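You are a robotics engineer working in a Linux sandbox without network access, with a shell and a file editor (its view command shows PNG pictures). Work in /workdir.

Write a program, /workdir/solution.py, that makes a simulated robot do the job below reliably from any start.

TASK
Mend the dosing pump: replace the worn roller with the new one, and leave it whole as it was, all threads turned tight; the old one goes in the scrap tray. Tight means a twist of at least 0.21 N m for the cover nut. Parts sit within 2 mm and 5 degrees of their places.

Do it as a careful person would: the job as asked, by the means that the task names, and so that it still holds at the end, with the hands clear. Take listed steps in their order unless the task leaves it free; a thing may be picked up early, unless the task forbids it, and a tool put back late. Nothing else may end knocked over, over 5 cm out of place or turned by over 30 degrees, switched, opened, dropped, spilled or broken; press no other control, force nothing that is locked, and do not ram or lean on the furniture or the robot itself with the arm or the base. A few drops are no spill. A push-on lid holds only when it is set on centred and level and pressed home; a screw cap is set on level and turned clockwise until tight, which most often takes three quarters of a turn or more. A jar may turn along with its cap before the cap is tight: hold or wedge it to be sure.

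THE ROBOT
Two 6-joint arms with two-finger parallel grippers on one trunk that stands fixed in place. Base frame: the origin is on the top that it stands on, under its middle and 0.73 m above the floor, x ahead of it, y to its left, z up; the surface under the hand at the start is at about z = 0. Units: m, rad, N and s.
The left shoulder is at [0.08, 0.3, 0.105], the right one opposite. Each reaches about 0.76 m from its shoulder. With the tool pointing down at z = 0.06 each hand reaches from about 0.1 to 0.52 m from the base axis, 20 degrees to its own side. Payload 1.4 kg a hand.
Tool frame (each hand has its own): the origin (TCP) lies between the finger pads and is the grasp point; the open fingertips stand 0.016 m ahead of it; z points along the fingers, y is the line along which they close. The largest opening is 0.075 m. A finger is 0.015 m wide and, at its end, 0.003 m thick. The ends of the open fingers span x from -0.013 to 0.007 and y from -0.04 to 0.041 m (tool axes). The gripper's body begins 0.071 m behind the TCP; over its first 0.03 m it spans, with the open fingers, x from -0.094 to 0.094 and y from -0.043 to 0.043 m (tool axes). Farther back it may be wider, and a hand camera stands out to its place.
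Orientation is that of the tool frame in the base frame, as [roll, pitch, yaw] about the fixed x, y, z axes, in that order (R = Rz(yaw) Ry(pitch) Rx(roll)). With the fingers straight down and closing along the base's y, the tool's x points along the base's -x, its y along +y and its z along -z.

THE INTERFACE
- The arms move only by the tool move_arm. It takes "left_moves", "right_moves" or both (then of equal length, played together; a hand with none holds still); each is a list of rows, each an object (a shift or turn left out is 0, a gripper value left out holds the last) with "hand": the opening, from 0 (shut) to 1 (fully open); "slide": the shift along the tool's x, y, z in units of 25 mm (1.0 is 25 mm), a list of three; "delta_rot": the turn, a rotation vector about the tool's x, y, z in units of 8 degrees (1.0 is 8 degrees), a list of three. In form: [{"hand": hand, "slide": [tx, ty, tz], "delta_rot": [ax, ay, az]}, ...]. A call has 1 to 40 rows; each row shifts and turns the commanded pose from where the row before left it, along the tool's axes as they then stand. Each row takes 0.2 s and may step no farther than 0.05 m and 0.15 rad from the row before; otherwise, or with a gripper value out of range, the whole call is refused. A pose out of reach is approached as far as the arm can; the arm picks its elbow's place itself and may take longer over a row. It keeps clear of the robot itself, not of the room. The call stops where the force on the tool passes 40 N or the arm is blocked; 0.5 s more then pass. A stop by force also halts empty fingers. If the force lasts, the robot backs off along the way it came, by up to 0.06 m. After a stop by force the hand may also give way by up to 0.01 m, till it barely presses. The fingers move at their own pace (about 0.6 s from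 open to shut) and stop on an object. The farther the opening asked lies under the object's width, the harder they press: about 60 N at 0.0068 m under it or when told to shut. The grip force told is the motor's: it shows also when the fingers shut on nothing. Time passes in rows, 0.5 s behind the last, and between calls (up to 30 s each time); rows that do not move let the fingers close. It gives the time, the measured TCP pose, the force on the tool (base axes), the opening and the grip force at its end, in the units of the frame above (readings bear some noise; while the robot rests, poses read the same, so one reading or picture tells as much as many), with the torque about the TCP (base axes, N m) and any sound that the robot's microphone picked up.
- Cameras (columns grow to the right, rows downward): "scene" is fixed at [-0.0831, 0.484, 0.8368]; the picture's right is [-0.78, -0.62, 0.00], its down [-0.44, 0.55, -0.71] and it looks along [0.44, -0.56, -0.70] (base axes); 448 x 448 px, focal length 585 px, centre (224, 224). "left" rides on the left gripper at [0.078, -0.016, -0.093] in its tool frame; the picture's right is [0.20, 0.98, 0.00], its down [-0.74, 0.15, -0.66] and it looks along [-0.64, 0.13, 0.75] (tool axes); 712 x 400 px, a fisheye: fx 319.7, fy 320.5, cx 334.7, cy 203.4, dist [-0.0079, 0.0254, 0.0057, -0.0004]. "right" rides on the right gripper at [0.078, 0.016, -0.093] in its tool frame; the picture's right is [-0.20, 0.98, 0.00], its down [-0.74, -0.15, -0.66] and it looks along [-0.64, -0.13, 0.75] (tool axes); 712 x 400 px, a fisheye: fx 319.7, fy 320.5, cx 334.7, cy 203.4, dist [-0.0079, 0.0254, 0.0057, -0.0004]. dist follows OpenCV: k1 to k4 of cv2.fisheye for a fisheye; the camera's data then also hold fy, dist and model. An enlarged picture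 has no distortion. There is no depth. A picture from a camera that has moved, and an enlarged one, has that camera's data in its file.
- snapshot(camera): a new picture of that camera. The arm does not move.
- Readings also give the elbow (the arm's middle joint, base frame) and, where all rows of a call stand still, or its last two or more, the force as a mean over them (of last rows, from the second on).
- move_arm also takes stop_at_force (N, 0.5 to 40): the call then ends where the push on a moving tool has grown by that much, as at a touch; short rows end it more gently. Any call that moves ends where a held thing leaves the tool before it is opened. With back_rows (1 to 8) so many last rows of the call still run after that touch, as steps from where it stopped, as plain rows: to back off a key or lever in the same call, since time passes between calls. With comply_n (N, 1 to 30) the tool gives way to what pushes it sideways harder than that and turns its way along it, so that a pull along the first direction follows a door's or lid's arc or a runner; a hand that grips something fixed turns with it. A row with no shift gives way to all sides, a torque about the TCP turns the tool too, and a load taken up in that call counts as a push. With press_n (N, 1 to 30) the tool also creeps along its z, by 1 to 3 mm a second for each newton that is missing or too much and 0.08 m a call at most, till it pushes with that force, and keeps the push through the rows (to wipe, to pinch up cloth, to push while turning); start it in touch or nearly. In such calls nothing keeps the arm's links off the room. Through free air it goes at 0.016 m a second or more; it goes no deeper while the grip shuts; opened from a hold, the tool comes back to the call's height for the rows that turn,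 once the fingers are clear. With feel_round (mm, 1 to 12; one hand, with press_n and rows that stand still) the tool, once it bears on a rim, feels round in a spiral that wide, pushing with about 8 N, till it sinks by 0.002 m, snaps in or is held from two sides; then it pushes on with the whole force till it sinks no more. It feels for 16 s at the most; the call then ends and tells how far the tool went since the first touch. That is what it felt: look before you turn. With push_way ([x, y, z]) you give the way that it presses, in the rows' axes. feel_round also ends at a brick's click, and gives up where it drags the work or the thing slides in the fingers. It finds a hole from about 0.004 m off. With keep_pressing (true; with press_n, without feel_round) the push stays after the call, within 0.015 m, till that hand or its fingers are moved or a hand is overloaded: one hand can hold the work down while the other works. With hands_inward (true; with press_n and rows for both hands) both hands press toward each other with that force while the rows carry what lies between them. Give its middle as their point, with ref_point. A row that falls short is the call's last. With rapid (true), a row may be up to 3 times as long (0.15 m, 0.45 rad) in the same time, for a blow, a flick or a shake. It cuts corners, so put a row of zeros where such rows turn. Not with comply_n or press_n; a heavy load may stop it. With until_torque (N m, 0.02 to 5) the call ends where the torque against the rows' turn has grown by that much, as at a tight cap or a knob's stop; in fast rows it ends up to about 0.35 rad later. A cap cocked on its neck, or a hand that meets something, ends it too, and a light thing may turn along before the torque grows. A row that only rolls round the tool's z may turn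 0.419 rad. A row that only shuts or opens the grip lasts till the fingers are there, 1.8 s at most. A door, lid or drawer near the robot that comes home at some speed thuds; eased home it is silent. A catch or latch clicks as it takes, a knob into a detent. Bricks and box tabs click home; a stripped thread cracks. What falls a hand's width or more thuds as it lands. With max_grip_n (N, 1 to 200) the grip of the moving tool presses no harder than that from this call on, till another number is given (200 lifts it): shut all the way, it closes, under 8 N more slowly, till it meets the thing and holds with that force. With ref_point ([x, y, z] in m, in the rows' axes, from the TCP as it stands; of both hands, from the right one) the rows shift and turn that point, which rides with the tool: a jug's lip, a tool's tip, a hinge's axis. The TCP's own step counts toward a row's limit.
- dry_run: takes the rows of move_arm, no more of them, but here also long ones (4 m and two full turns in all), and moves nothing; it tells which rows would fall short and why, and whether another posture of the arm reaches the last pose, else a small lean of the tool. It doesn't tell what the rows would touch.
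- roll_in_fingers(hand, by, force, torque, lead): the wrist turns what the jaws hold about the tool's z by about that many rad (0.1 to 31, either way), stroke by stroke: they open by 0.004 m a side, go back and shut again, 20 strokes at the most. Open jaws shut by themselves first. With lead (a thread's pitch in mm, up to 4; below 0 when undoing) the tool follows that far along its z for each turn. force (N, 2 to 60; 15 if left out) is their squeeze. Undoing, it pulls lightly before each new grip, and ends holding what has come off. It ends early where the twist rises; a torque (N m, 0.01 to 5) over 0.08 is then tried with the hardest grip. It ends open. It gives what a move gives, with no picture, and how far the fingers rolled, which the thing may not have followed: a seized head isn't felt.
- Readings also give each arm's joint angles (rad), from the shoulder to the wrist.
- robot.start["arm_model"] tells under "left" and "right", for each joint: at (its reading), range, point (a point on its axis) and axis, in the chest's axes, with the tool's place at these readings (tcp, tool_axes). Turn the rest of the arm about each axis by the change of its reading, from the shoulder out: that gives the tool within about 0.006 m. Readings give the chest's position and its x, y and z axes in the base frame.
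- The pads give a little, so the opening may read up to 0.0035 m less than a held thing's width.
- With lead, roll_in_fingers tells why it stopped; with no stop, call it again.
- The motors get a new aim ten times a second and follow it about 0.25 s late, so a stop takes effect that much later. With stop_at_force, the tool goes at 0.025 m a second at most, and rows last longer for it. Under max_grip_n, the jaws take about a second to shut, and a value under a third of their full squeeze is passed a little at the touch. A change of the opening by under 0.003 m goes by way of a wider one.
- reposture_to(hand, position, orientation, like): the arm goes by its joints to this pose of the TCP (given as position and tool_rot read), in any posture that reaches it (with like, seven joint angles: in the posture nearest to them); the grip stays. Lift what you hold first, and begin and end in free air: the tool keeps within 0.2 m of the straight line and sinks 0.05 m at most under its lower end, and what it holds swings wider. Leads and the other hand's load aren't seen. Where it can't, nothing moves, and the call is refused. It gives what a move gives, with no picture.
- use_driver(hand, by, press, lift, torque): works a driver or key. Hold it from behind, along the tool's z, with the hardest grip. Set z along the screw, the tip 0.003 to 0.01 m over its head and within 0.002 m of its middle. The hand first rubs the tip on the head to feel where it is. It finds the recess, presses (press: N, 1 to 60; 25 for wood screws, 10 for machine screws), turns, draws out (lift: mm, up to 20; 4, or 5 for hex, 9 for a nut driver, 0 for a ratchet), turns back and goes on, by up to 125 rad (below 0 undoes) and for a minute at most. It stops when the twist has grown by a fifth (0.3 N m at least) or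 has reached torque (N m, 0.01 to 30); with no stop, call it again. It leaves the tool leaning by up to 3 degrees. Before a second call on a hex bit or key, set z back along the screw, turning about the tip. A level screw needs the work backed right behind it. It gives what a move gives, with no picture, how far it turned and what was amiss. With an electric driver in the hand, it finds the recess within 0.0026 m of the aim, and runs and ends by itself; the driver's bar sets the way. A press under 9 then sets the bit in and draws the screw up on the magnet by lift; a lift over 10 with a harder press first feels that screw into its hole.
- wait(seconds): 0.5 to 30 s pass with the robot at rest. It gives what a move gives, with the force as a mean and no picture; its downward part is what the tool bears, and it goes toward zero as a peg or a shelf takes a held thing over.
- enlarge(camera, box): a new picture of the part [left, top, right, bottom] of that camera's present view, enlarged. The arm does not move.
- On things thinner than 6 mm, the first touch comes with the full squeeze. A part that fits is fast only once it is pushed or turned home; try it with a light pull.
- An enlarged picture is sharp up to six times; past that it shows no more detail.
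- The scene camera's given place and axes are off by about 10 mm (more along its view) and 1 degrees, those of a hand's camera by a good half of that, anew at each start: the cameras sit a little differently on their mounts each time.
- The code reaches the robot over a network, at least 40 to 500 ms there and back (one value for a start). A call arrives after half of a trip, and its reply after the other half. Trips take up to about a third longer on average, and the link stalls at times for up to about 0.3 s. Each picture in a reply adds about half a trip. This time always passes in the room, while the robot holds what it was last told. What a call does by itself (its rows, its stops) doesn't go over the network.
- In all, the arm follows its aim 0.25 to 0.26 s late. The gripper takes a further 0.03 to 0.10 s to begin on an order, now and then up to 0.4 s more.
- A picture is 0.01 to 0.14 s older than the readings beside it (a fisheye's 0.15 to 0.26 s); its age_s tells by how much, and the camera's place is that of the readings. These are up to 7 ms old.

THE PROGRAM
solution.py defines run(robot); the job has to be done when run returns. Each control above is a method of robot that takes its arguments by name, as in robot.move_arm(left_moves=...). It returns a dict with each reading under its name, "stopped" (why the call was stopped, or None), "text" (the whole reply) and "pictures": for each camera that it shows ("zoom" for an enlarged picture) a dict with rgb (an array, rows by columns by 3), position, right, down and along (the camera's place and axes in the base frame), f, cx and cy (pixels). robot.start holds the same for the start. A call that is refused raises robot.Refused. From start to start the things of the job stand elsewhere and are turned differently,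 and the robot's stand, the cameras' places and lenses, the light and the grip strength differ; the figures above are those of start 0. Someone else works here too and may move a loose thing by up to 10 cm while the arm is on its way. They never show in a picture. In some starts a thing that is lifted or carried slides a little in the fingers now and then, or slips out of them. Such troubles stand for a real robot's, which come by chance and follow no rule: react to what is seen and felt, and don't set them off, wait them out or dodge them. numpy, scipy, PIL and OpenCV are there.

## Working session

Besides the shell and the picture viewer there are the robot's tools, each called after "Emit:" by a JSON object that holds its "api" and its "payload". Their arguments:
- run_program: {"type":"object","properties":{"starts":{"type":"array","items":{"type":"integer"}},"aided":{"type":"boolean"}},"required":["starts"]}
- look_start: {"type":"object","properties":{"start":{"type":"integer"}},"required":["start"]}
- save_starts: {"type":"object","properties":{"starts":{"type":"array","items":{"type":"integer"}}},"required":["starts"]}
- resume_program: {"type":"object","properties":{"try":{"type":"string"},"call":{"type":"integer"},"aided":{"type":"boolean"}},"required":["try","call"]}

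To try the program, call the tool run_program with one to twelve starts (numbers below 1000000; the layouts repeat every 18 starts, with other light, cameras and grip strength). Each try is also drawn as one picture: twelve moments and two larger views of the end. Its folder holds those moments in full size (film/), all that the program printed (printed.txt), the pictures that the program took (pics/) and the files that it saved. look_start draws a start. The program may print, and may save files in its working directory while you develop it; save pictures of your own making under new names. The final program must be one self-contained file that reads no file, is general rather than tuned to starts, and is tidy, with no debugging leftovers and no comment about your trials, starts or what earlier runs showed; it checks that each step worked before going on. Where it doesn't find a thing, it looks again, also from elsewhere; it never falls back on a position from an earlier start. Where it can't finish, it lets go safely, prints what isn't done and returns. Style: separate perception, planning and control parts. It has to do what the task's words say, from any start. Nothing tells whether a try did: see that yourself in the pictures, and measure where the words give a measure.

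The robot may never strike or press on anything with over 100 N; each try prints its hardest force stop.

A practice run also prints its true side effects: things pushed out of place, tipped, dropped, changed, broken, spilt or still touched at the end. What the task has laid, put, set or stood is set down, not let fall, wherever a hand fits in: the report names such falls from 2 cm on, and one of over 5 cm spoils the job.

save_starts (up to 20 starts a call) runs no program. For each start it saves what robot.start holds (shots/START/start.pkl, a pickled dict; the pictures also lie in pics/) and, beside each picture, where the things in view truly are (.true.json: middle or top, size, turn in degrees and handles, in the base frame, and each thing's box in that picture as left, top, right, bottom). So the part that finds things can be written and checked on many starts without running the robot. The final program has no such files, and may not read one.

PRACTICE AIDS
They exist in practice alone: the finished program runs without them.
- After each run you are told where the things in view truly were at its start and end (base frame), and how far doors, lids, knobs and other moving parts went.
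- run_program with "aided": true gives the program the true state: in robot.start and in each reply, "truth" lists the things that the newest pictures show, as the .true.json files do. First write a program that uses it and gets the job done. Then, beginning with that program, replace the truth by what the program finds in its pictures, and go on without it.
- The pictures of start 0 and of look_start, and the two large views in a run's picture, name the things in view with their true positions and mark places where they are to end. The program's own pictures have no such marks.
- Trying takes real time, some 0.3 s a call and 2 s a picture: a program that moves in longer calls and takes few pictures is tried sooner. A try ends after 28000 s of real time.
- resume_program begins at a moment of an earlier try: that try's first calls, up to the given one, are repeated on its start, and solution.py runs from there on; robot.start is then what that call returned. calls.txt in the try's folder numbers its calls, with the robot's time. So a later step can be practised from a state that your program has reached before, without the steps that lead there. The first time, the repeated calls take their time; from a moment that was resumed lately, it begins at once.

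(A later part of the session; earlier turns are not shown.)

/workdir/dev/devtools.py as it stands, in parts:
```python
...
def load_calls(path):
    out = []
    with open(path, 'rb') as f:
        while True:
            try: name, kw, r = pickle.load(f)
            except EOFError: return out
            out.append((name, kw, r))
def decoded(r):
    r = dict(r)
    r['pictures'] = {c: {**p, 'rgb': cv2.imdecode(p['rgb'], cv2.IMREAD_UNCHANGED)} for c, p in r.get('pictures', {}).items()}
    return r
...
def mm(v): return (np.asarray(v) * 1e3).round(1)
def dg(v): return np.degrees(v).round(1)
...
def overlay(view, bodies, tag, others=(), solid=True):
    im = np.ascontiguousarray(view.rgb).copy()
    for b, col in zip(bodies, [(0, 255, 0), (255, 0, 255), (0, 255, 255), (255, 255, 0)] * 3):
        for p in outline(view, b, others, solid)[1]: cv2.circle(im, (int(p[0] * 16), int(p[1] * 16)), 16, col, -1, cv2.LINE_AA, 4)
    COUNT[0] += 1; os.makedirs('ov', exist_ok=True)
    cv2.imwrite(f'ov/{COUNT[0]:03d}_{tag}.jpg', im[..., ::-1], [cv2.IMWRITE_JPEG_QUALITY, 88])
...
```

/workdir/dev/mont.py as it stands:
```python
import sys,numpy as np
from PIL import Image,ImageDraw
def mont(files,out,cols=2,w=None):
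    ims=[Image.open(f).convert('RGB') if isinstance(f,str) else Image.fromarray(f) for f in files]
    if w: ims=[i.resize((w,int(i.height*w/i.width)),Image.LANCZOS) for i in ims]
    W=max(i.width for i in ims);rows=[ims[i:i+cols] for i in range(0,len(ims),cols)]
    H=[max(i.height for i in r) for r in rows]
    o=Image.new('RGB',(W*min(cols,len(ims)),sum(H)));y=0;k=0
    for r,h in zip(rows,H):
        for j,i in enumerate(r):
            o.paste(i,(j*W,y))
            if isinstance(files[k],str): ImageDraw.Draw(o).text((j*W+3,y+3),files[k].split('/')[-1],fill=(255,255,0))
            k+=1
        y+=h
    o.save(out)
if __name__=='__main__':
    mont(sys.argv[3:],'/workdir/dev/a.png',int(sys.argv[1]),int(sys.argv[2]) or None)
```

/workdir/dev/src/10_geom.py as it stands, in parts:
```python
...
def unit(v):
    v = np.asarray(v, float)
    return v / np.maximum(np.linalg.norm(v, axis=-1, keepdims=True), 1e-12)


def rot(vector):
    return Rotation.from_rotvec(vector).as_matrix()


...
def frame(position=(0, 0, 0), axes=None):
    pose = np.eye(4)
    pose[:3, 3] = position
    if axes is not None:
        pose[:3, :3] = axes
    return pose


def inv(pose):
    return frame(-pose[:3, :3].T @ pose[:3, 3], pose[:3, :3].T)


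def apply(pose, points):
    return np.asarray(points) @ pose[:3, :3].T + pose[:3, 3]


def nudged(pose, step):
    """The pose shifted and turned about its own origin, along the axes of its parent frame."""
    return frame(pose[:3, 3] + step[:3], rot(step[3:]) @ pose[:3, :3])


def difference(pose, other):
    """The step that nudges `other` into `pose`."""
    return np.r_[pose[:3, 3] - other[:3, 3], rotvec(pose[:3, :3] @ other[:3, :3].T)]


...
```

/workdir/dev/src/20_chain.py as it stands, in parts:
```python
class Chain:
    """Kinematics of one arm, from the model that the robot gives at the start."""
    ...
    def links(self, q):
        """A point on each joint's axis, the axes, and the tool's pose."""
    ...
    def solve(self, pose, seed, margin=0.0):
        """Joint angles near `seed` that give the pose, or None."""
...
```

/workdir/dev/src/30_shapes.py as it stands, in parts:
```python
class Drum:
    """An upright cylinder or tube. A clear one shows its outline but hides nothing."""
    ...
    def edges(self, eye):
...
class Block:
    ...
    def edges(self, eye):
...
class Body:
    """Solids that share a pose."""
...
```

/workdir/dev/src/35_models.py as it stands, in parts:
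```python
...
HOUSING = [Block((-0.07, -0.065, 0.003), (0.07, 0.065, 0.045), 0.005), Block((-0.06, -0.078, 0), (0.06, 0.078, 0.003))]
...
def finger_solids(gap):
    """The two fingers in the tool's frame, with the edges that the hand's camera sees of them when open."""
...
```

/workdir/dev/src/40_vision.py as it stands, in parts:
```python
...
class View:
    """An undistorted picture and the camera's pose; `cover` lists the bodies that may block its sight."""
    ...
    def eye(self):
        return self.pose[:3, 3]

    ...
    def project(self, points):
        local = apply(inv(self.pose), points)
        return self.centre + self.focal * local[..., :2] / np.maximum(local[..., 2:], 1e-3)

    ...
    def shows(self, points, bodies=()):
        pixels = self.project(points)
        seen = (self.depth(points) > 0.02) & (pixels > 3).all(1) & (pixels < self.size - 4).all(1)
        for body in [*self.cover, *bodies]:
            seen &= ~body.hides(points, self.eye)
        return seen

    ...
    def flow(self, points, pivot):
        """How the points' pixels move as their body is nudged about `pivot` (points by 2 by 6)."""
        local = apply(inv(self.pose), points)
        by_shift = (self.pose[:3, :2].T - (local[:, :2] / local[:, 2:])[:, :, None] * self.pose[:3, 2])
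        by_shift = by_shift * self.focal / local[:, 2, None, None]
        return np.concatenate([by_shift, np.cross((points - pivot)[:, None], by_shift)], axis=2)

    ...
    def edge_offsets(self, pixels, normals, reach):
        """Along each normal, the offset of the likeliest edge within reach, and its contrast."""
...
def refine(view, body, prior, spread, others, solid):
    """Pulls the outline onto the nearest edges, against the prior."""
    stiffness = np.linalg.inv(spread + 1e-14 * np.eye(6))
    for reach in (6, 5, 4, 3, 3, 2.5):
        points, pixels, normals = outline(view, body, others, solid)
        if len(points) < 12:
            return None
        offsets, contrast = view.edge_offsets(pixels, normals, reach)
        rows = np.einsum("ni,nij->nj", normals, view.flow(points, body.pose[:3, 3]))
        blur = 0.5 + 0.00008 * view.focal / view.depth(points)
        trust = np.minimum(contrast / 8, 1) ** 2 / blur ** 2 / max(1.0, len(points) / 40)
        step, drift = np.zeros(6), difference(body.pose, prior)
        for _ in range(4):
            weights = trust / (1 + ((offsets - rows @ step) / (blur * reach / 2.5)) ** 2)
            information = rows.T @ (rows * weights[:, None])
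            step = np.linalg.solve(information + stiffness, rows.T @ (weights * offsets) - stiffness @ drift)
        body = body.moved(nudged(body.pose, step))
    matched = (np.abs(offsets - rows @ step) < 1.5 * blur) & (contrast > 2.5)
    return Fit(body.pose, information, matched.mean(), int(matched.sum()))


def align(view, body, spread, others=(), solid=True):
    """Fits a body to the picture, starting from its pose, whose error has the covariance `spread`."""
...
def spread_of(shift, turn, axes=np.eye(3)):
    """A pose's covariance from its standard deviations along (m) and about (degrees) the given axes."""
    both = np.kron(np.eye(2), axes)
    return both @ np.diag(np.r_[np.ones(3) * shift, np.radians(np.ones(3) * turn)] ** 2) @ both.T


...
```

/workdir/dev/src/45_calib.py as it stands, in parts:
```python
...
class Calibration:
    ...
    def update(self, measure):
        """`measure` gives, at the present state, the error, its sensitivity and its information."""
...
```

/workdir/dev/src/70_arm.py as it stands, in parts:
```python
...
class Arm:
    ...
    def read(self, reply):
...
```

View /workdir/dev/a.png

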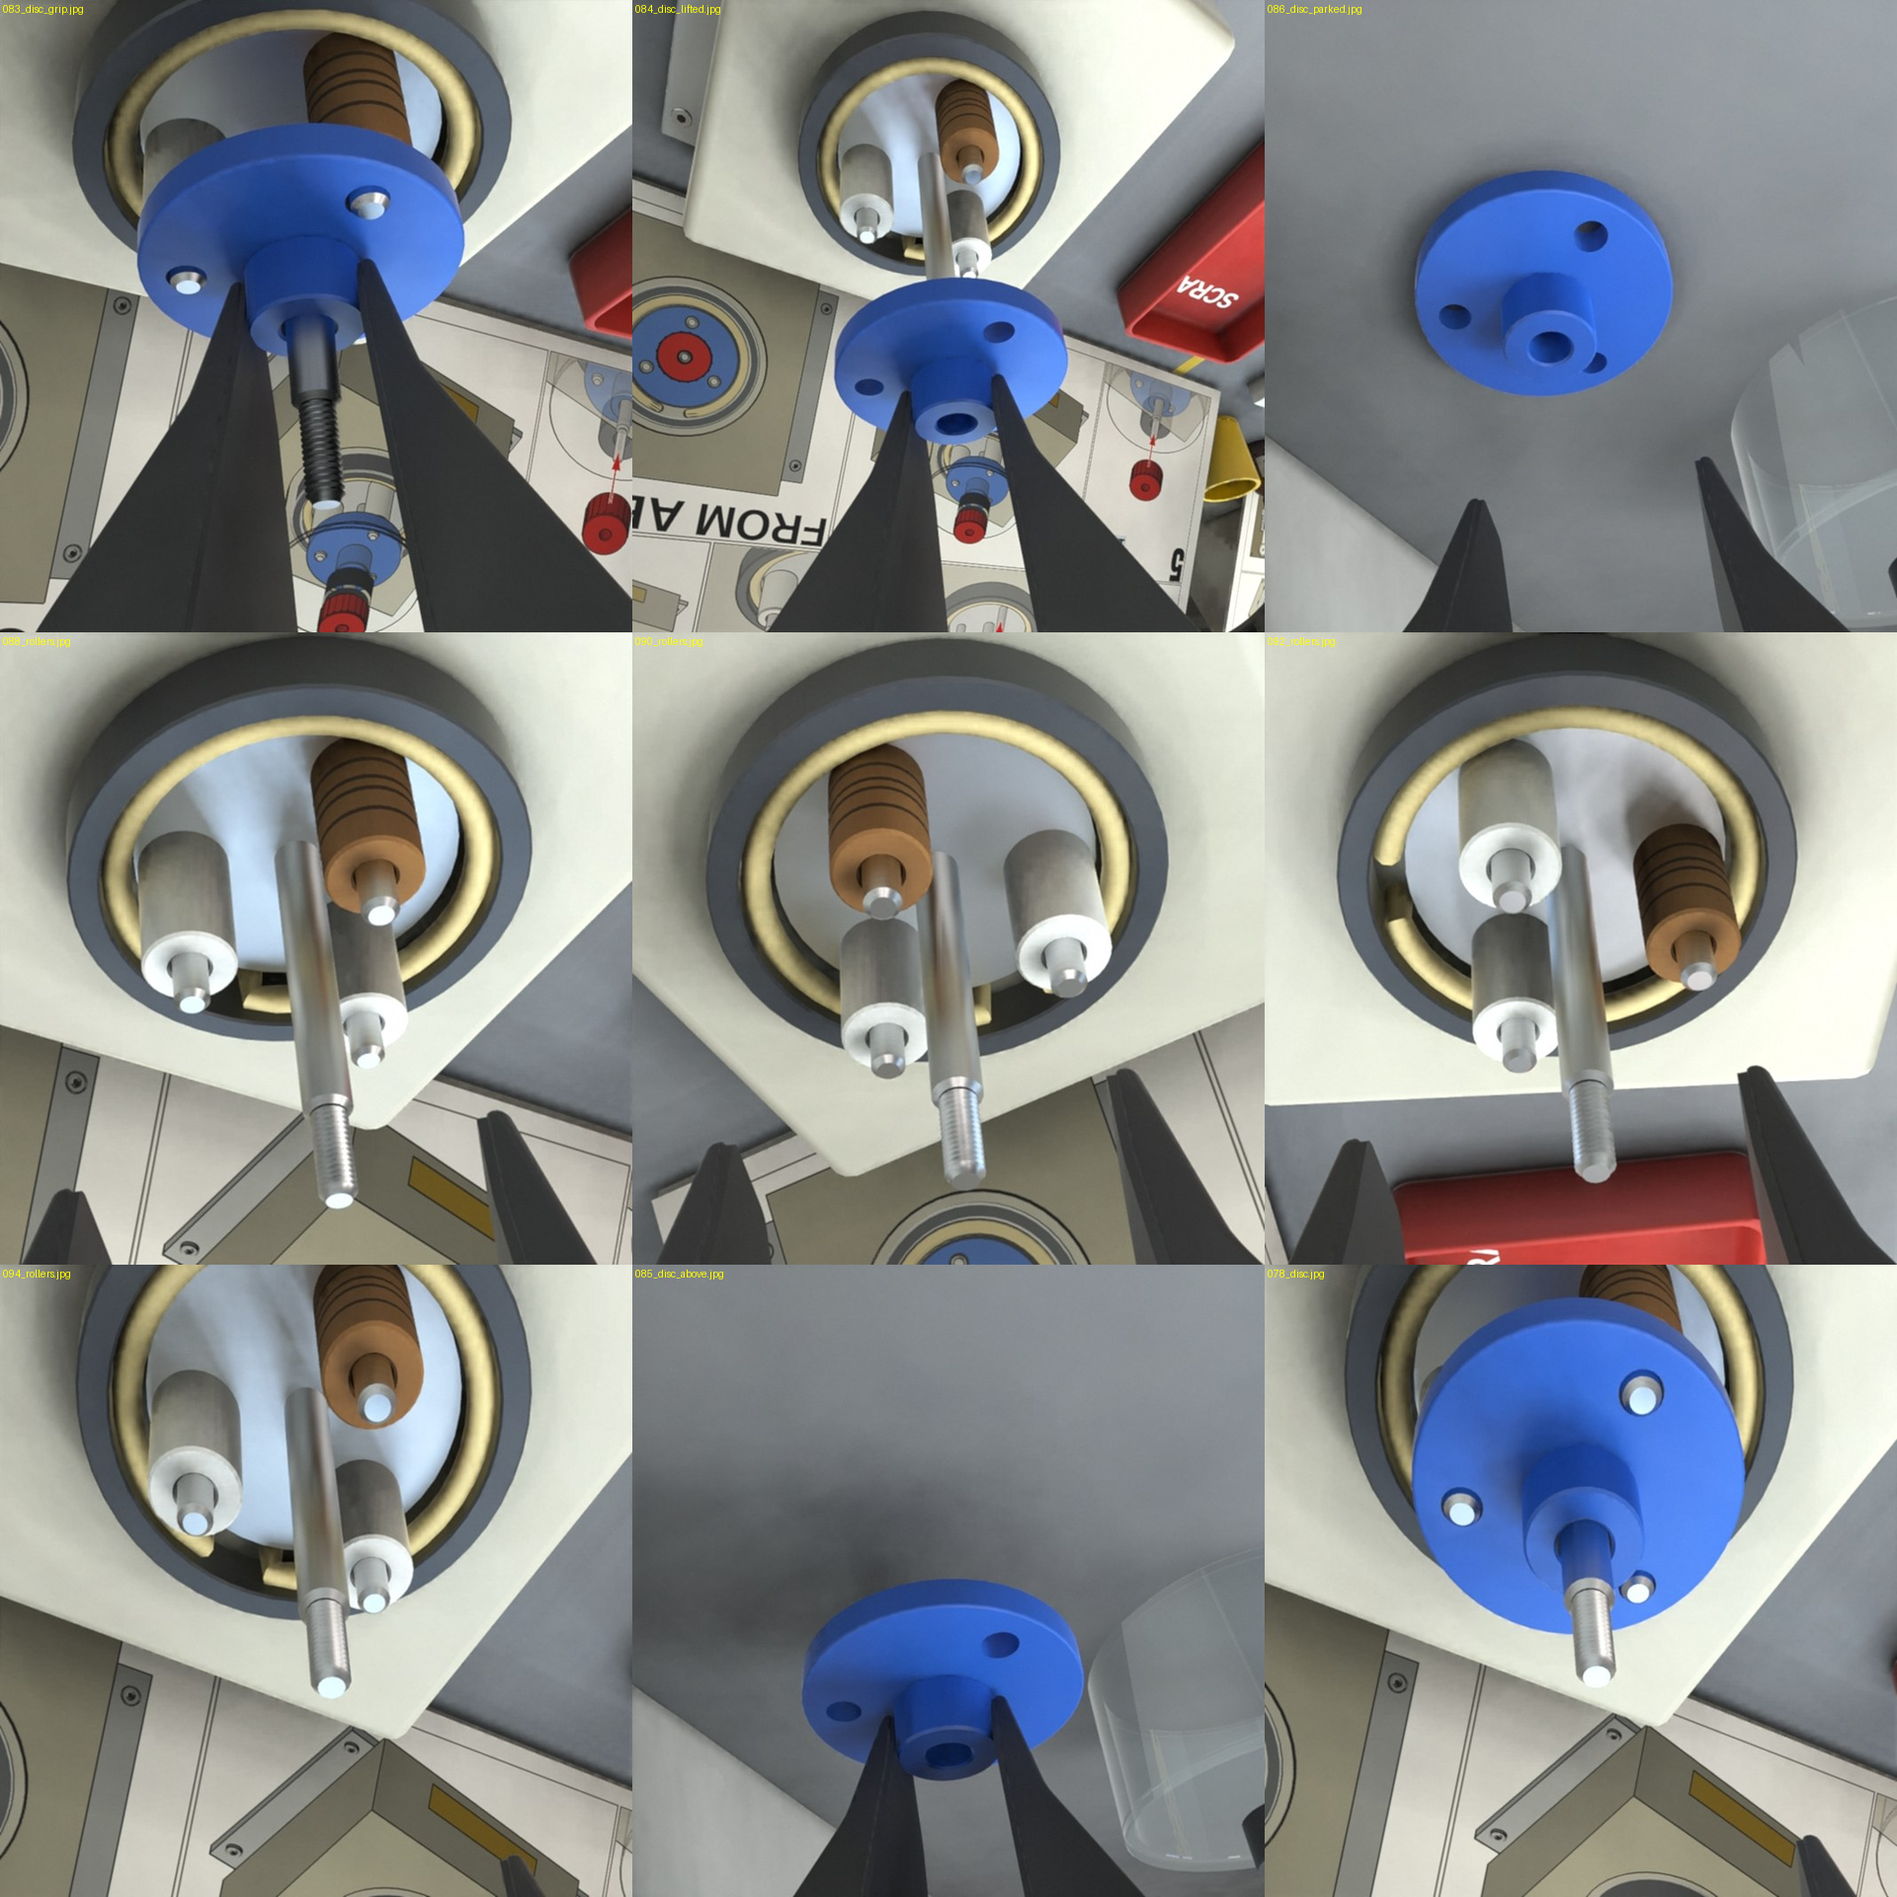

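```bash
cd /workdir; cat > dev/lib.py <<'EOF'
import glob, os
os.makedirs('/tmp/w', exist_ok=True)
for _p in sorted(glob.glob('/workdir/dev/src/*.py')) + ['/workdir/dev/devtools.py']:
    exec(compile(open(_p).read(), _p, 'exec'))
EOF
cat > dev/ba3.py <<'EOF'
exec(open('/workdir/dev/lib.py').read())
os.chdir('/tmp/w')
C = load_calls('/workdir/runs/010_start9/calls.pkl'); SH = pickle.load(open('/workdir/runs/010_start9/shots.pkl', 'rb'))
P0 = dict(tr=40, tt=55, ti=35, pr=3, pt=80, pc=1, sr=4, ss=103, mr=3, mt=121, mc=.8, rr=8, rb=3.5, dr=28, dt=78, hr=9, ht=91, db=4.5, dh=3.5,
          kr=13.7, kb=4.5, k0=95, cr=44.5, ct=95, nr=14, nb=3.1)
c = np.array([.335, -.06, 0])
PINS = [np.array([np.cos(a), np.sin(a)]) * .02 for a in np.radians([180, 60, -60])]
def model(p, kind):
    g = {k: v / 1e3 for k, v in p.items()}; globals().update({'_' + k: v for k, v in g.items()})
    base = HOUSING + [Drum(_tr, .045, _tt, bore=_ti), Drum(_sr, .049, _ss), Drum(_mr, _ss + .001, _mt - _mc), Drum(_mr - _mc, _mt - 1e-5, _mt)]
    for at in PINS: base += [Drum(_pr, .073, _pt - _pc, at=at), Drum(_pr - _pc, _pt - 1e-5, _pt, at=at), Drum(_rr, .049, .073, bore=_rb, at=at)]
    def disc(z): return [Drum(_dr, .073 + z, _dt + z), Drum(_hr, _dt + z, _ht + z, bore=_db)] + [Drum(_dh, _dt + z - 1e-5, _dt + z, at=at) for at in PINS]
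    def cover(z): return [Drum(_cr, .045 + z, _ct + z, clear=True), Drum(_kr, _k0 + z, .109 + z, bore=_kb)]
    if kind.startswith('rollers'): return base
    if kind in ('disc', 'discwide', 'disc_pre', 'disc_at'): return base + disc(0)
    if kind in ('cover_pre', 'cover_at'): return base + disc(0) + cover(0)
    if kind == 'disc_parked': return disc(-.073)
    if kind == 'cover_parked': return cover(-.045)
    if kind == 'nut_parked': return [Drum(_nr, 0, .016, bore=_nb)]
items = []
for tag, n, pose, tool, gap, q in SH:
    if model(P0, tag) is None: continue
    v = View(decoded(C[n][2])['pictures']['zoom'], pose, [Body(finger_solids(gap), tool)])
    T = {'disc_parked': frame([.253, -.352, 0], rot(Z * np.radians(-51))), 'cover_parked': frame([.333, -.28, 0]), 'nut_parked': frame([.224, -.223, 0])}.get(tag, frame(c))
    S = spread_of(.003, [.5, .5, 1.5])
    f = align(v, Body(model(P0, tag), T), S); print(tag, round(f.score, 2), mm(difference(f.pose, T)[:3]), dg(difference(f.pose, T)[3:]))
    items.append([tag, v, f.pose, T])
p = dict(P0); keys = list(p)
for it, reach in enumerate((10, 8, 8, 6, 5, 4, 3, 3, 3)):
    N = len(keys) + 6 * len(items); H = np.zeros((N, N)); b = np.zeros(N); res = []
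    for i, (tag, v, T, T0) in enumerate(items):
        body = Body(model(p, tag), T); pts, tan = body.edges(v.eye); seen = v.shows(pts, [body])
        px = v.project(pts[seen]); nrm = unit(v.project(pts[seen] + 1e-4 * tan[seen]) - px)[:, ::-1] * [1, -1]
        off, con = v.edge_offsets(px, nrm, reach); J = np.zeros((len(px), N))
        J[:, len(keys) + 6 * i:][:, :6] = np.einsum('ni,nij->nj', nrm, v.flow(pts[seen], T[:3, 3]))
        for j, k in enumerate(keys):
            for e in (1e-4, -1e-4):
                p2 = Body(model({**p, k: p[k] + e}, tag), T).edges(v.eye)[0]
                if len(p2) == len(pts): J[:, j] = ((v.project(p2[seen]) - px) * nrm).sum(1) / e; break
        w = np.minimum(con / 10, 1) ** 2 / (1 + (off / (reach / 2.5)) ** 2)
        H += J.T @ (J * w[:, None]); b += J.T @ (w * off); res.append(np.median(np.abs(off)))
        K = np.linalg.inv(spread_of(.003, [.3, .3, 3])); s = slice(len(keys) + 6 * i, len(keys) + 6 * i + 6); H[s, s] += K; b[s] -= K @ difference(T, T0)
    H[:len(keys), :len(keys)] += np.eye(len(keys)) * .3
    d = np.linalg.solve(H, b)
    for j, k in enumerate(keys): p[k] += d[j] * (1.5 if it < 6 else 1)
    for i, item in enumerate(items): item[2] = nudged(item[2], d[len(keys) + 6 * i:][:6])
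    print(reach, np.mean(res).round(2), {k: round(float(x), 2) for k, x in p.items()})
os.system('rm -rf ov')
for tag, v, T, T0 in items: overlay(v, [Body(model(p, tag), T)], tag)
EOF
python3 dev/ba3.py; ls /tmp/w/ov
```

```text
nut_parked 0.81 [-3.4 -0.1  0.7] [0.1 0.1 0. ]
cover_pre 0.61 [ 0.5 -1.3  0.5] [-0.2  0.1 -0.4]
cover_at 0.64 [-0.5 -1.6  0.8] [-0.4  0.1 -0.2]
cover_parked 0.62 [-4.  -4.2 -0.2] [-0.7 -0.2 -0. ]
discwide 0.75 [ 0.6 -0.7  0.3] [-0.2 -0.  -0.3]
disc 0.66 [ 0.  -1.2  0.7] [-0.4  0.2 -0.3]
discwide 0.74 [-0.3  0.3 -0.2] [ 0.1  0.1 -0. ]
disc 0.73 [-0.9  0.5  0.2] [ 0.3  0.3 -0.1]
discwide 0.76 [ 0.4 -0.3 -0.9] [-0.  -0.2 -0.1]
disc 0.72 [ 0.5 -0.9 -0.5] [-0.3 -0.2 -0. ]
discwide 0.79 [ 0.9 -0.8  0.3] [-0.1 -0.  -0.2]
disc 0.76 [ 0.6 -1.   0.6] [-0.1  0.1 -0.3]
discwide 0.79 [ 0.9 -0.8  0.3] [-0.1 -0.1 -0.3]
disc 0.78 [ 0.7 -1.   0.6] [-0.1  0.1 -0.3]
disc_pre 0.69 [-0.  -1.7  0.6] [-0.3  0.1 -0.3]
disc_at 0.7 [-0.5 -1.9  0.2] [-0.4  0.  -0.3]
disc_parked 0.69 [-7.2 -4.   1.8] [-0.6  0.5  0.3]
rollerswide 0.7 [0.2 0.1 0.4] [-0.1 -0.  -0.1]
rollers 0.67 [-0.6 -0.5  1. ] [-0.3  0.2 -0.1]
rollerswide 0.7 [-0.3  0.3  0.4] [ 0.1  0.1 -0. ]
rollers 0.71 [-1.   0.7  1. ] [ 0.3  0.3 -0.1]
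rollerswide 0.72 [ 0.5 -0.5 -1. ] [ 0.  -0.1 -0. ]
rollers 0.72 [ 0.5 -1.3 -0.3] [-0.3 -0.2 -0.1]
rollerswide 0.78 [ 1.1 -1.1  0. ] [-0.1 -0.2 -0.4]
rollers 0.76 [ 0.8 -1.4  0.3] [-0.3  0.1 -0.4]
rollerswide 0.76 [ 1.1 -1.1  0. ] [-0.1 -0.2 -0.4]
rollers 0.75 [ 0.7 -1.4  0.3] [-0.3  0.1 -0.4]
10 0.76 {'tr': 39.84, 'tt': 57.14, 'ti': 34.58, 'pr': 3.03, 'pt': 81.15, 'pc': 1.02, 'sr': 3.99, 'ss': 103.92, 'mr': 2.71, 'mt': 121.62, 'mc': 0.69, 'rr': 7.93, 'rb': 3.76, 'dr': 27.87, 'dt': 79.04, 'hr': 9.72, 'ht': 91.3, 'db': 4.95, 'dh': 3.43, 'kr': 13.74, 'kb': 4.42, 'k0': 96.39, 'cr': 44.25, 'ct': 95.75, 'nr': 14.93, 'nb': 3.6}
8 0.89 {'tr': 39.77, 'tt': 57.15, 'ti': 34.6, 'pr': 3.04, 'pt': 81.04, 'pc': 1.04, 'sr': 4.0, 'ss': 104.1, 'mr': 2.6, 'mt': 121.57, 'mc': 0.59, 'rr': 7.95, 'rb': 3.88, 'dr': 27.87, 'dt': 78.98, 'hr': 9.84, 'ht': 91.24, 'db': 5.0, 'dh': 3.46, 'kr': 13.76, 'kb': 4.59, 'k0': 96.37, 'cr': 44.16, 'ct': 95.81, 'nr': 14.69, 'nb': 3.44}
8 0.58 {'tr': 39.77, 'tt': 57.12, 'ti': 34.62, 'pr': 3.03, 'pt': 81.18, 'pc': 1.03, 'sr': 3.99, 'ss': 104.1, 'mr': 2.57, 'mt': 121.41, 'mc': 0.54, 'rr': 7.96, 'rb': 3.8, 'dr': 27.84, 'dt': 79.05, 'hr': 9.89, 'ht': 91.06, 'db': 4.92, 'dh': 3.45, 'kr': 13.74, 'kb': 4.62, 'k0': 96.51, 'cr': 44.1, 'ct': 95.86, 'nr': 14.72, 'nb': 3.46}
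6 0.54 {'tr': 39.78, 'tt': 57.11, 'ti': 34.7, 'pr': 3.03, 'pt': 81.16, 'pc': 1.04, 'sr': 3.99, 'ss': 104.12, 'mr': 2.59, 'mt': 121.26, 'mc': 0.55, 'rr': 7.97, 'rb': 3.82, 'dr': 27.86, 'dt': 79.03, 'hr': 9.93, 'ht': 90.98, 'db': 4.92, 'dh': 3.46, 'kr': 13.74, 'kb': 4.63, 'k0': 96.53, 'cr': 44.08, 'ct': 95.85, 'nr': 14.68, 'nb': 3.45}
5 0.5 {'tr': 39.78, 'tt': 57.09, 'ti': 34.79, 'pr': 3.03, 'pt': 81.17, 'pc': 1.04, 'sr': 3.99, 'ss': 104.16, 'mr': 2.66, 'mt': 121.18, 'mc': 0.64, 'rr': 7.97, 'rb': 3.82, 'dr': 27.86, 'dt': 79.04, 'hr': 9.96, 'ht': 90.91, 'db': 4.9, 'dh': 3.46, 'kr': 13.72, 'kb': 4.61, 'k0': 96.58, 'cr': 44.06, 'ct': 95.86, 'nr': 14.51, 'nb': 3.42}
4 0.47 {'tr': 39.79, 'tt': 57.06, 'ti': 34.87, 'pr': 3.03, 'pt': 81.16, 'pc': 1.03, 'sr': 3.99, 'ss': 104.18, 'mr': 2.69, 'mt': 121.16, 'mc': 0.69, 'rr': 7.97, 'rb': 3.82, 'dr': 27.87, 'dt': 79.04, 'hr': 9.97, 'ht': 90.81, 'db': 4.87, 'dh': 3.46, 'kr': 13.73, 'kb': 4.57, 'k0': 96.64, 'cr': 44.04, 'ct': 95.87, 'nr': 14.42, 'nb': 3.41}
3 0.43 {'tr': 39.79, 'tt': 57.04, 'ti': 34.88, 'pr': 3.02, 'pt': 81.16, 'pc': 1.03, 'sr': 3.99, 'ss': 104.19, 'mr': 2.7, 'mt': 121.17, 'mc': 0.7, 'rr': 7.97, 'rb': 3.82, 'dr': 27.87, 'dt': 79.05, 'hr': 9.97, 'ht': 90.77, 'db': 4.83, 'dh': 3.47, 'kr': 13.74, 'kb': 4.54, 'k0': 96.71, 'cr': 44.02, 'ct': 95.88, 'nr': 14.39, 'nb': 3.39}
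3 0.41 {'tr': 39.8, 'tt': 57.02, 'ti': 34.89, 'pr': 3.02, 'pt': 81.16, 'pc': 1.03, 'sr': 3.99, 'ss': 104.19, 'mr': 2.71, 'mt': 121.17, 'mc': 0.71, 'rr': 7.98, 'rb': 3.82, 'dr': 27.87, 'dt': 79.05, 'hr': 9.97, 'ht': 90.74, 'db': 4.8, 'dh': 3.47, 'kr': 13.77, 'kb': 4.52, 'k0': 96.76, 'cr': 44.01, 'ct': 95.9, 'nr': 14.34, 'nb': 3.38}
3 0.4 {'tr': 39.81, 'tt': 57.01, 'ti': 34.9, 'pr': 3.02, 'pt': 81.16, 'pc': 1.02, 'sr': 3.99, 'ss': 104.19, 'mr': 2.72, 'mt': 121.18, 'mc': 0.72, 'rr': 7.98, 'rb': 3.82, 'dr': 27.87, 'dt': 79.06, 'hr': 9.97, 'ht': 90.71, 'db': 4.76, 'dh': 3.47, 'kr': 13.77, 'kb': 4.5, 'k0': 96.8, 'cr': 43.99, 'ct': 95.91, 'nr': 14.34, 'nb': 3.38}
001_nut_parked.jpg
002_cover_pre.jpg
003_cover_at.jpg
004_cover_parked.jpg
005_discwide.jpg
006_disc.jpg
007_discwide.jpg
008_disc.jpg
009_discwide.jpg
010_disc.jpg
011_discwide.jpg
012_disc.jpg
013_discwide.jpg
014_disc.jpg
015_disc_pre.jpg
016_disc_at.jpg
017_disc_parked.jpg
018_rollerswide.jpg
019_rollers.jpg
020_rollerswide.jpg
021_rollers.jpg
022_rollerswide.jpg
023_rollers.jpg
024_rollerswide.jpg
025_rollers.jpg
026_rollerswide.jpg
027_rollers.jpg
```

```bash
cd /workdir; python3 dev/mont.py 3 660 /tmp/w/ov/0{01,03,04,08,17,21}*.jpg; python3 - <<'EOF'
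import json
for t in json.load(open('/workdir/shots/9/pics/000_scene.true.json')) if False else []: pass
import glob
f=glob.glob('/workdir/shots/9/**/*scene*.true.json',recursive=True)[0]
d=json.load(open(f))
for t in (d if isinstance(d,list) else d.get('things',d)):
    if any(k in t['name'] for k in ('roller','disc','cover','nut','scrap','pump')): print(t)
EOF
```

```text
{'name': 'roller', 'centre': [0.22, 0.081, 0.012], 'size': [0.016, 0.016, 0.024], 'yaw': 32.0, 'tilt': 0, 'foot_top_z': [0.0, 0.024], 'box': [197, 252, 208, 266]}
{'name': 'roller', 'centre': [0.345, -0.077, 0.061], 'size': [0.016, 0.016, 0.024], 'yaw': -90.0, 'tilt': 0, 'foot_top_z': [0.049, 0.073]}
{'name': 'rotor disc', 'centre': [0.335, -0.06, 0.082], 'size': [0.055, 0.056, 0.018], 'yaw': -90.0, 'tilt': 0, 'foot_top_z': [0.073, 0.091], 'box': [286, 179, 322, 212]}
{'name': 'pump cover', 'centre': [0.335, -0.06, 0.077], 'size': [0.089, 0.089, 0.064], 'yaw': -90.0, 'tilt': 0, 'foot_top_z': [0.045, 0.109], 'box': [274, 164, 334, 228]}
{'name': 'cover nut', 'centre': [0.335, -0.06, 0.117], 'size': [0.028, 0.028, 0.016], 'yaw': -90.0, 'tilt': 0, 'foot_top_z': [0.109, 0.125], 'box': [297, 173, 317, 193]}
{'name': 'worn roller', 'centre': [0.315, -0.06, 0.061], 'size': [0.016, 0.016, 0.024], 'yaw': -90.0, 'tilt': 0, 'foot_top_z': [0.049, 0.073], 'box': [295, 210, 305, 217]}
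{'name': 'scrap', 'top': [0.329, 0.12, 0.004], 'size': [0.079, 0.104], 'yaw': -86.0}
{'name': 'plate cover', 'centre': [0.365, 0.352, 0.011], 'size': [0.059, 0.113, 0.022], 'yaw': -90.0, 'tilt': 0, 'foot_top_z': [0.0, 0.022], 'box': [44, 123, 97, 187]}
{'name': 'scrap tray', 'centre': [0.329, 0.12, 0.014], 'size': [0.085, 0.11, 0.028], 'yaw': -86.0, 'tilt': 0, 'foot_top_z': [0.0, 0.028], 'box': [164, 160, 223, 229]}
{'name': 'pump leaflet', 'centre': [0.515, 0.011, 0.133], 'size': [0.42, 0.193, 0.265], 'yaw': -90.0, 'tilt': 0, 'foot_top_z': [0.0, 0.265], 'box': [150, 0, 441, 184]}
```

View /workdir/dev/a.png

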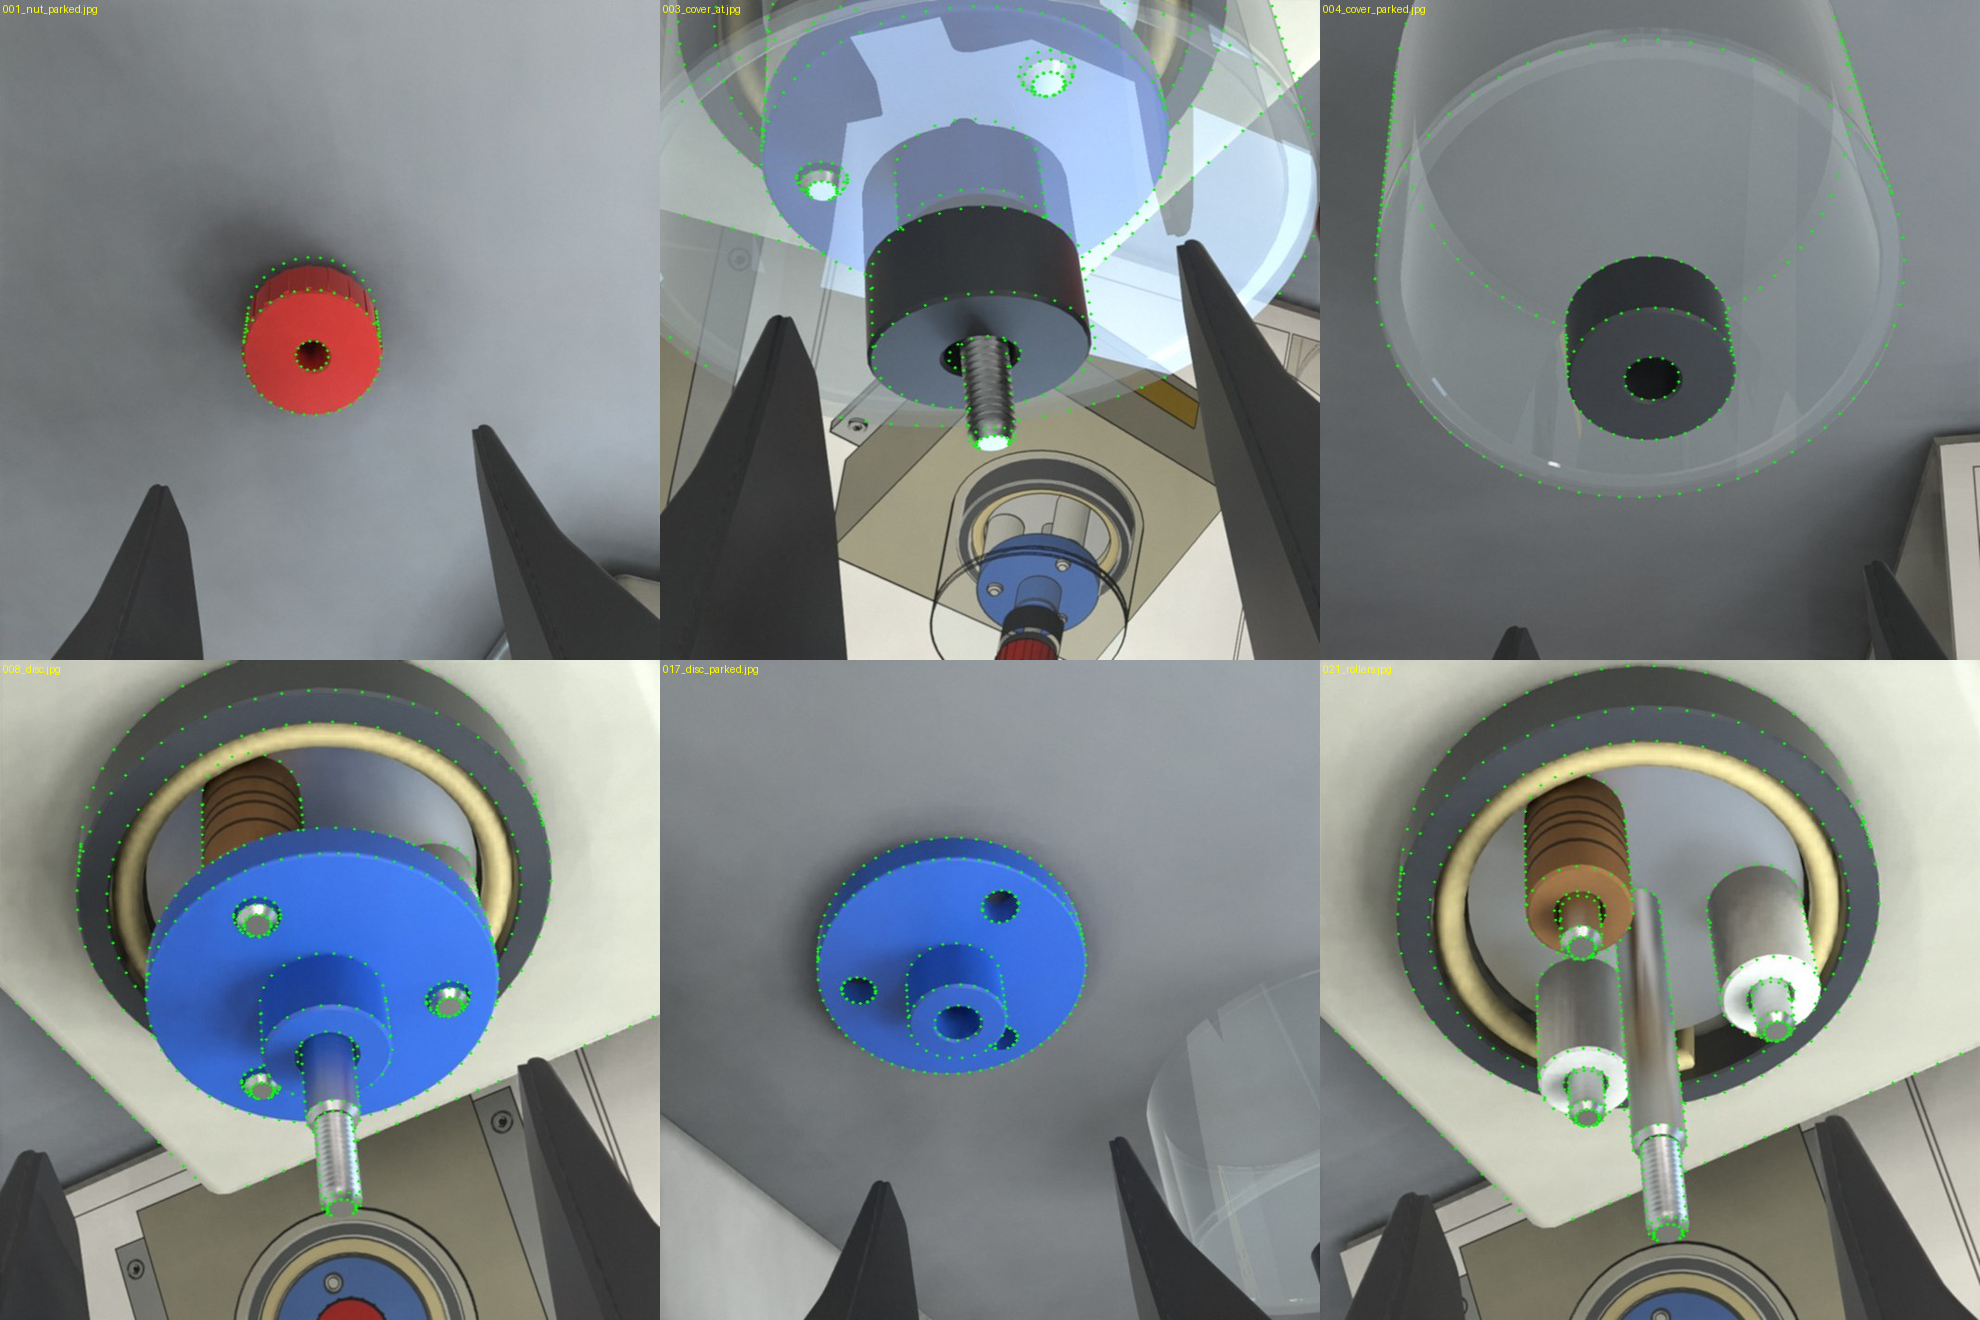

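```bash
cd /workdir
python3 - <<'EOF'
exec(open('/workdir/dev/lib.py').read())
C = load_calls('/workdir/runs/010_start9/calls.pkl')
print({k:(v if k not in('truth','text','pictures') else '..') for k,v in C[309][2].items()})
print(C[309][2]['text'][:1500])
ch=Chain(C[0][2],'right'); p,a,T=ch.links(ch.home); print(p,a,T)
print(apply(inv(T),p))
SH = pickle.load(open('/workdir/runs/010_start9/shots.pkl', 'rb'))
ims=[]
for tag,n,pose,tool,gap,q in SH:
    if tag=='rollerswide': ims.append(decoded(C[n][2])['pictures']['zoom']['rgb'][...,::-1])
cv2.imwrite('/workdir/dev/a.png',np.hstack(ims[:3]))
EOF
```

```text
{'stopped': None, 'text': '..', 't': 687.6, 'left_position': [0.4001, 0.2956, 0.1146], 'left_tool_rot': [-3.131, 0.0, -3.138], 'left_wrist_force': [-0.5, -0.7, -0.5], 'left_wrist_torque': [-0.02, 0.0, 0.01], 'left_finger_gap': 0.0749, 'left_grasp_force': 0.0, 'left_joint angles': [0.007, 0.438, 0.0, 1.332, 1.372, 1.56, 0.012], 'left_elbow': [0.1922, 0.299, 0.3441], 'right_position': [0.2555, -0.3544, 0.0641], 'right_tool_rot': [-3.108, 0.405, 2.997], 'right_wrist_force': [2.3, -0.6, 2.7], 'right_wrist_torque': [0.0, 0.08, 0.0], 'right_finger_gap': 0.0187, 'right_grasp_force': 50.8, 'right_joint angles': [-0.258, -0.478, 0.0, 2.438, 0.775, 1.559, -0.105], 'right_elbow': [-0.0381, -0.2739, 0.3388], 'right hand out of reach, approached as far as the arm can': "row 7 (row 7: the arm would meet the robot's body; short by 0.012 m and 0.0 rad)", "right joints allow a turn about the tool's z of": [2.443, -2.094], 'chest position': [-0.0001, 0.0, 0.105], 'chest axes': [[1.0, 0.0, 0.0], [0.0, 1.0, 0.0], [0.0, 0.0, 1.0]], 'truth': '..', 'pictures': '..'}
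t: 687.6
left_position: [0.4001, 0.2956, 0.1146]
left_tool_rot: [-3.131, 0.0, -3.138]
left_wrist_force: [-0.5, -0.7, -0.5]
left_wrist_torque: [-0.02, 0.0, 0.01]
left_finger_gap: 0.0749
left_grasp_force: 0.0
left_joint angles: [0.007, 0.438, 0.0, 1.332, 1.372, 1.56, 0.012]
left_elbow: [0.1922, 0.299, 0.3441]
right_position: [0.2555, -0.3544, 0.0641]
right_tool_rot: [-3.108, 0.405, 2.997]
right_wrist_force: [2.3, -0.6, 2.7]
right_wrist_torque: [0.0, 0.08, 0.0]
right_finger_gap: 0.0187
right_grasp_force: 50.8
right_joint angles: [-0.258, -0.478, 0.0, 2.438, 0.775, 1.559, -0.105]
right_elbow: [-0.0381, -0.2739, 0.3388]
right hand out of reach, approached as far as the arm can: row 7 (row 7: the arm would meet the robot's body; short by 0.012 m and 0.0 rad)
right joints allow a turn about the tool's z of: [2.443, -2.094]
chest position: [-0.0001, 0.0, 0.105]
chest axes: [[1.0, 0.0, 0.0], [0.0, 1.0, 0.0], [0.0, 0.0, 1.0]]
[[ 0.0599 -0.3     0.0641]
 [ 0.0799 -0.2998  0.105 ]
 [ 0.1954 -0.2988  0.3424]
 [ 0.447  -0.2968  0.3594]
 [ 0.4851 -0.2965  0.2847]
 [ 0.445  -0.2964  0.2501]] [[ 0.      0.      1.    ]
 [-0.0083  1.      0.    ]
 [-0.0083  1.      0.    ]
 [-0.0083  1.      0.    ]
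 [-0.9998 -0.0083  0.019 ]
 [-0.0191  0.0102 -0.9998]] [[-0.9998  0.0031 -0.0191  0.3985]
 [ 0.0029  0.9999  0.0102 -0.295 ]
 [ 0.0191  0.0101 -0.9998  0.12  ]
 [ 0.      0.      0.      1.    ]]
[[ 0.3375 -0.0066  0.0623]
 [ 0.3182 -0.0059  0.021 ]
 [ 0.2073 -0.0022 -0.2185]
 [-0.0439  0.0008 -0.2403]
 [-0.0834  0.0004 -0.1663]
 [-0.044   0.0001 -0.131 ]]
```

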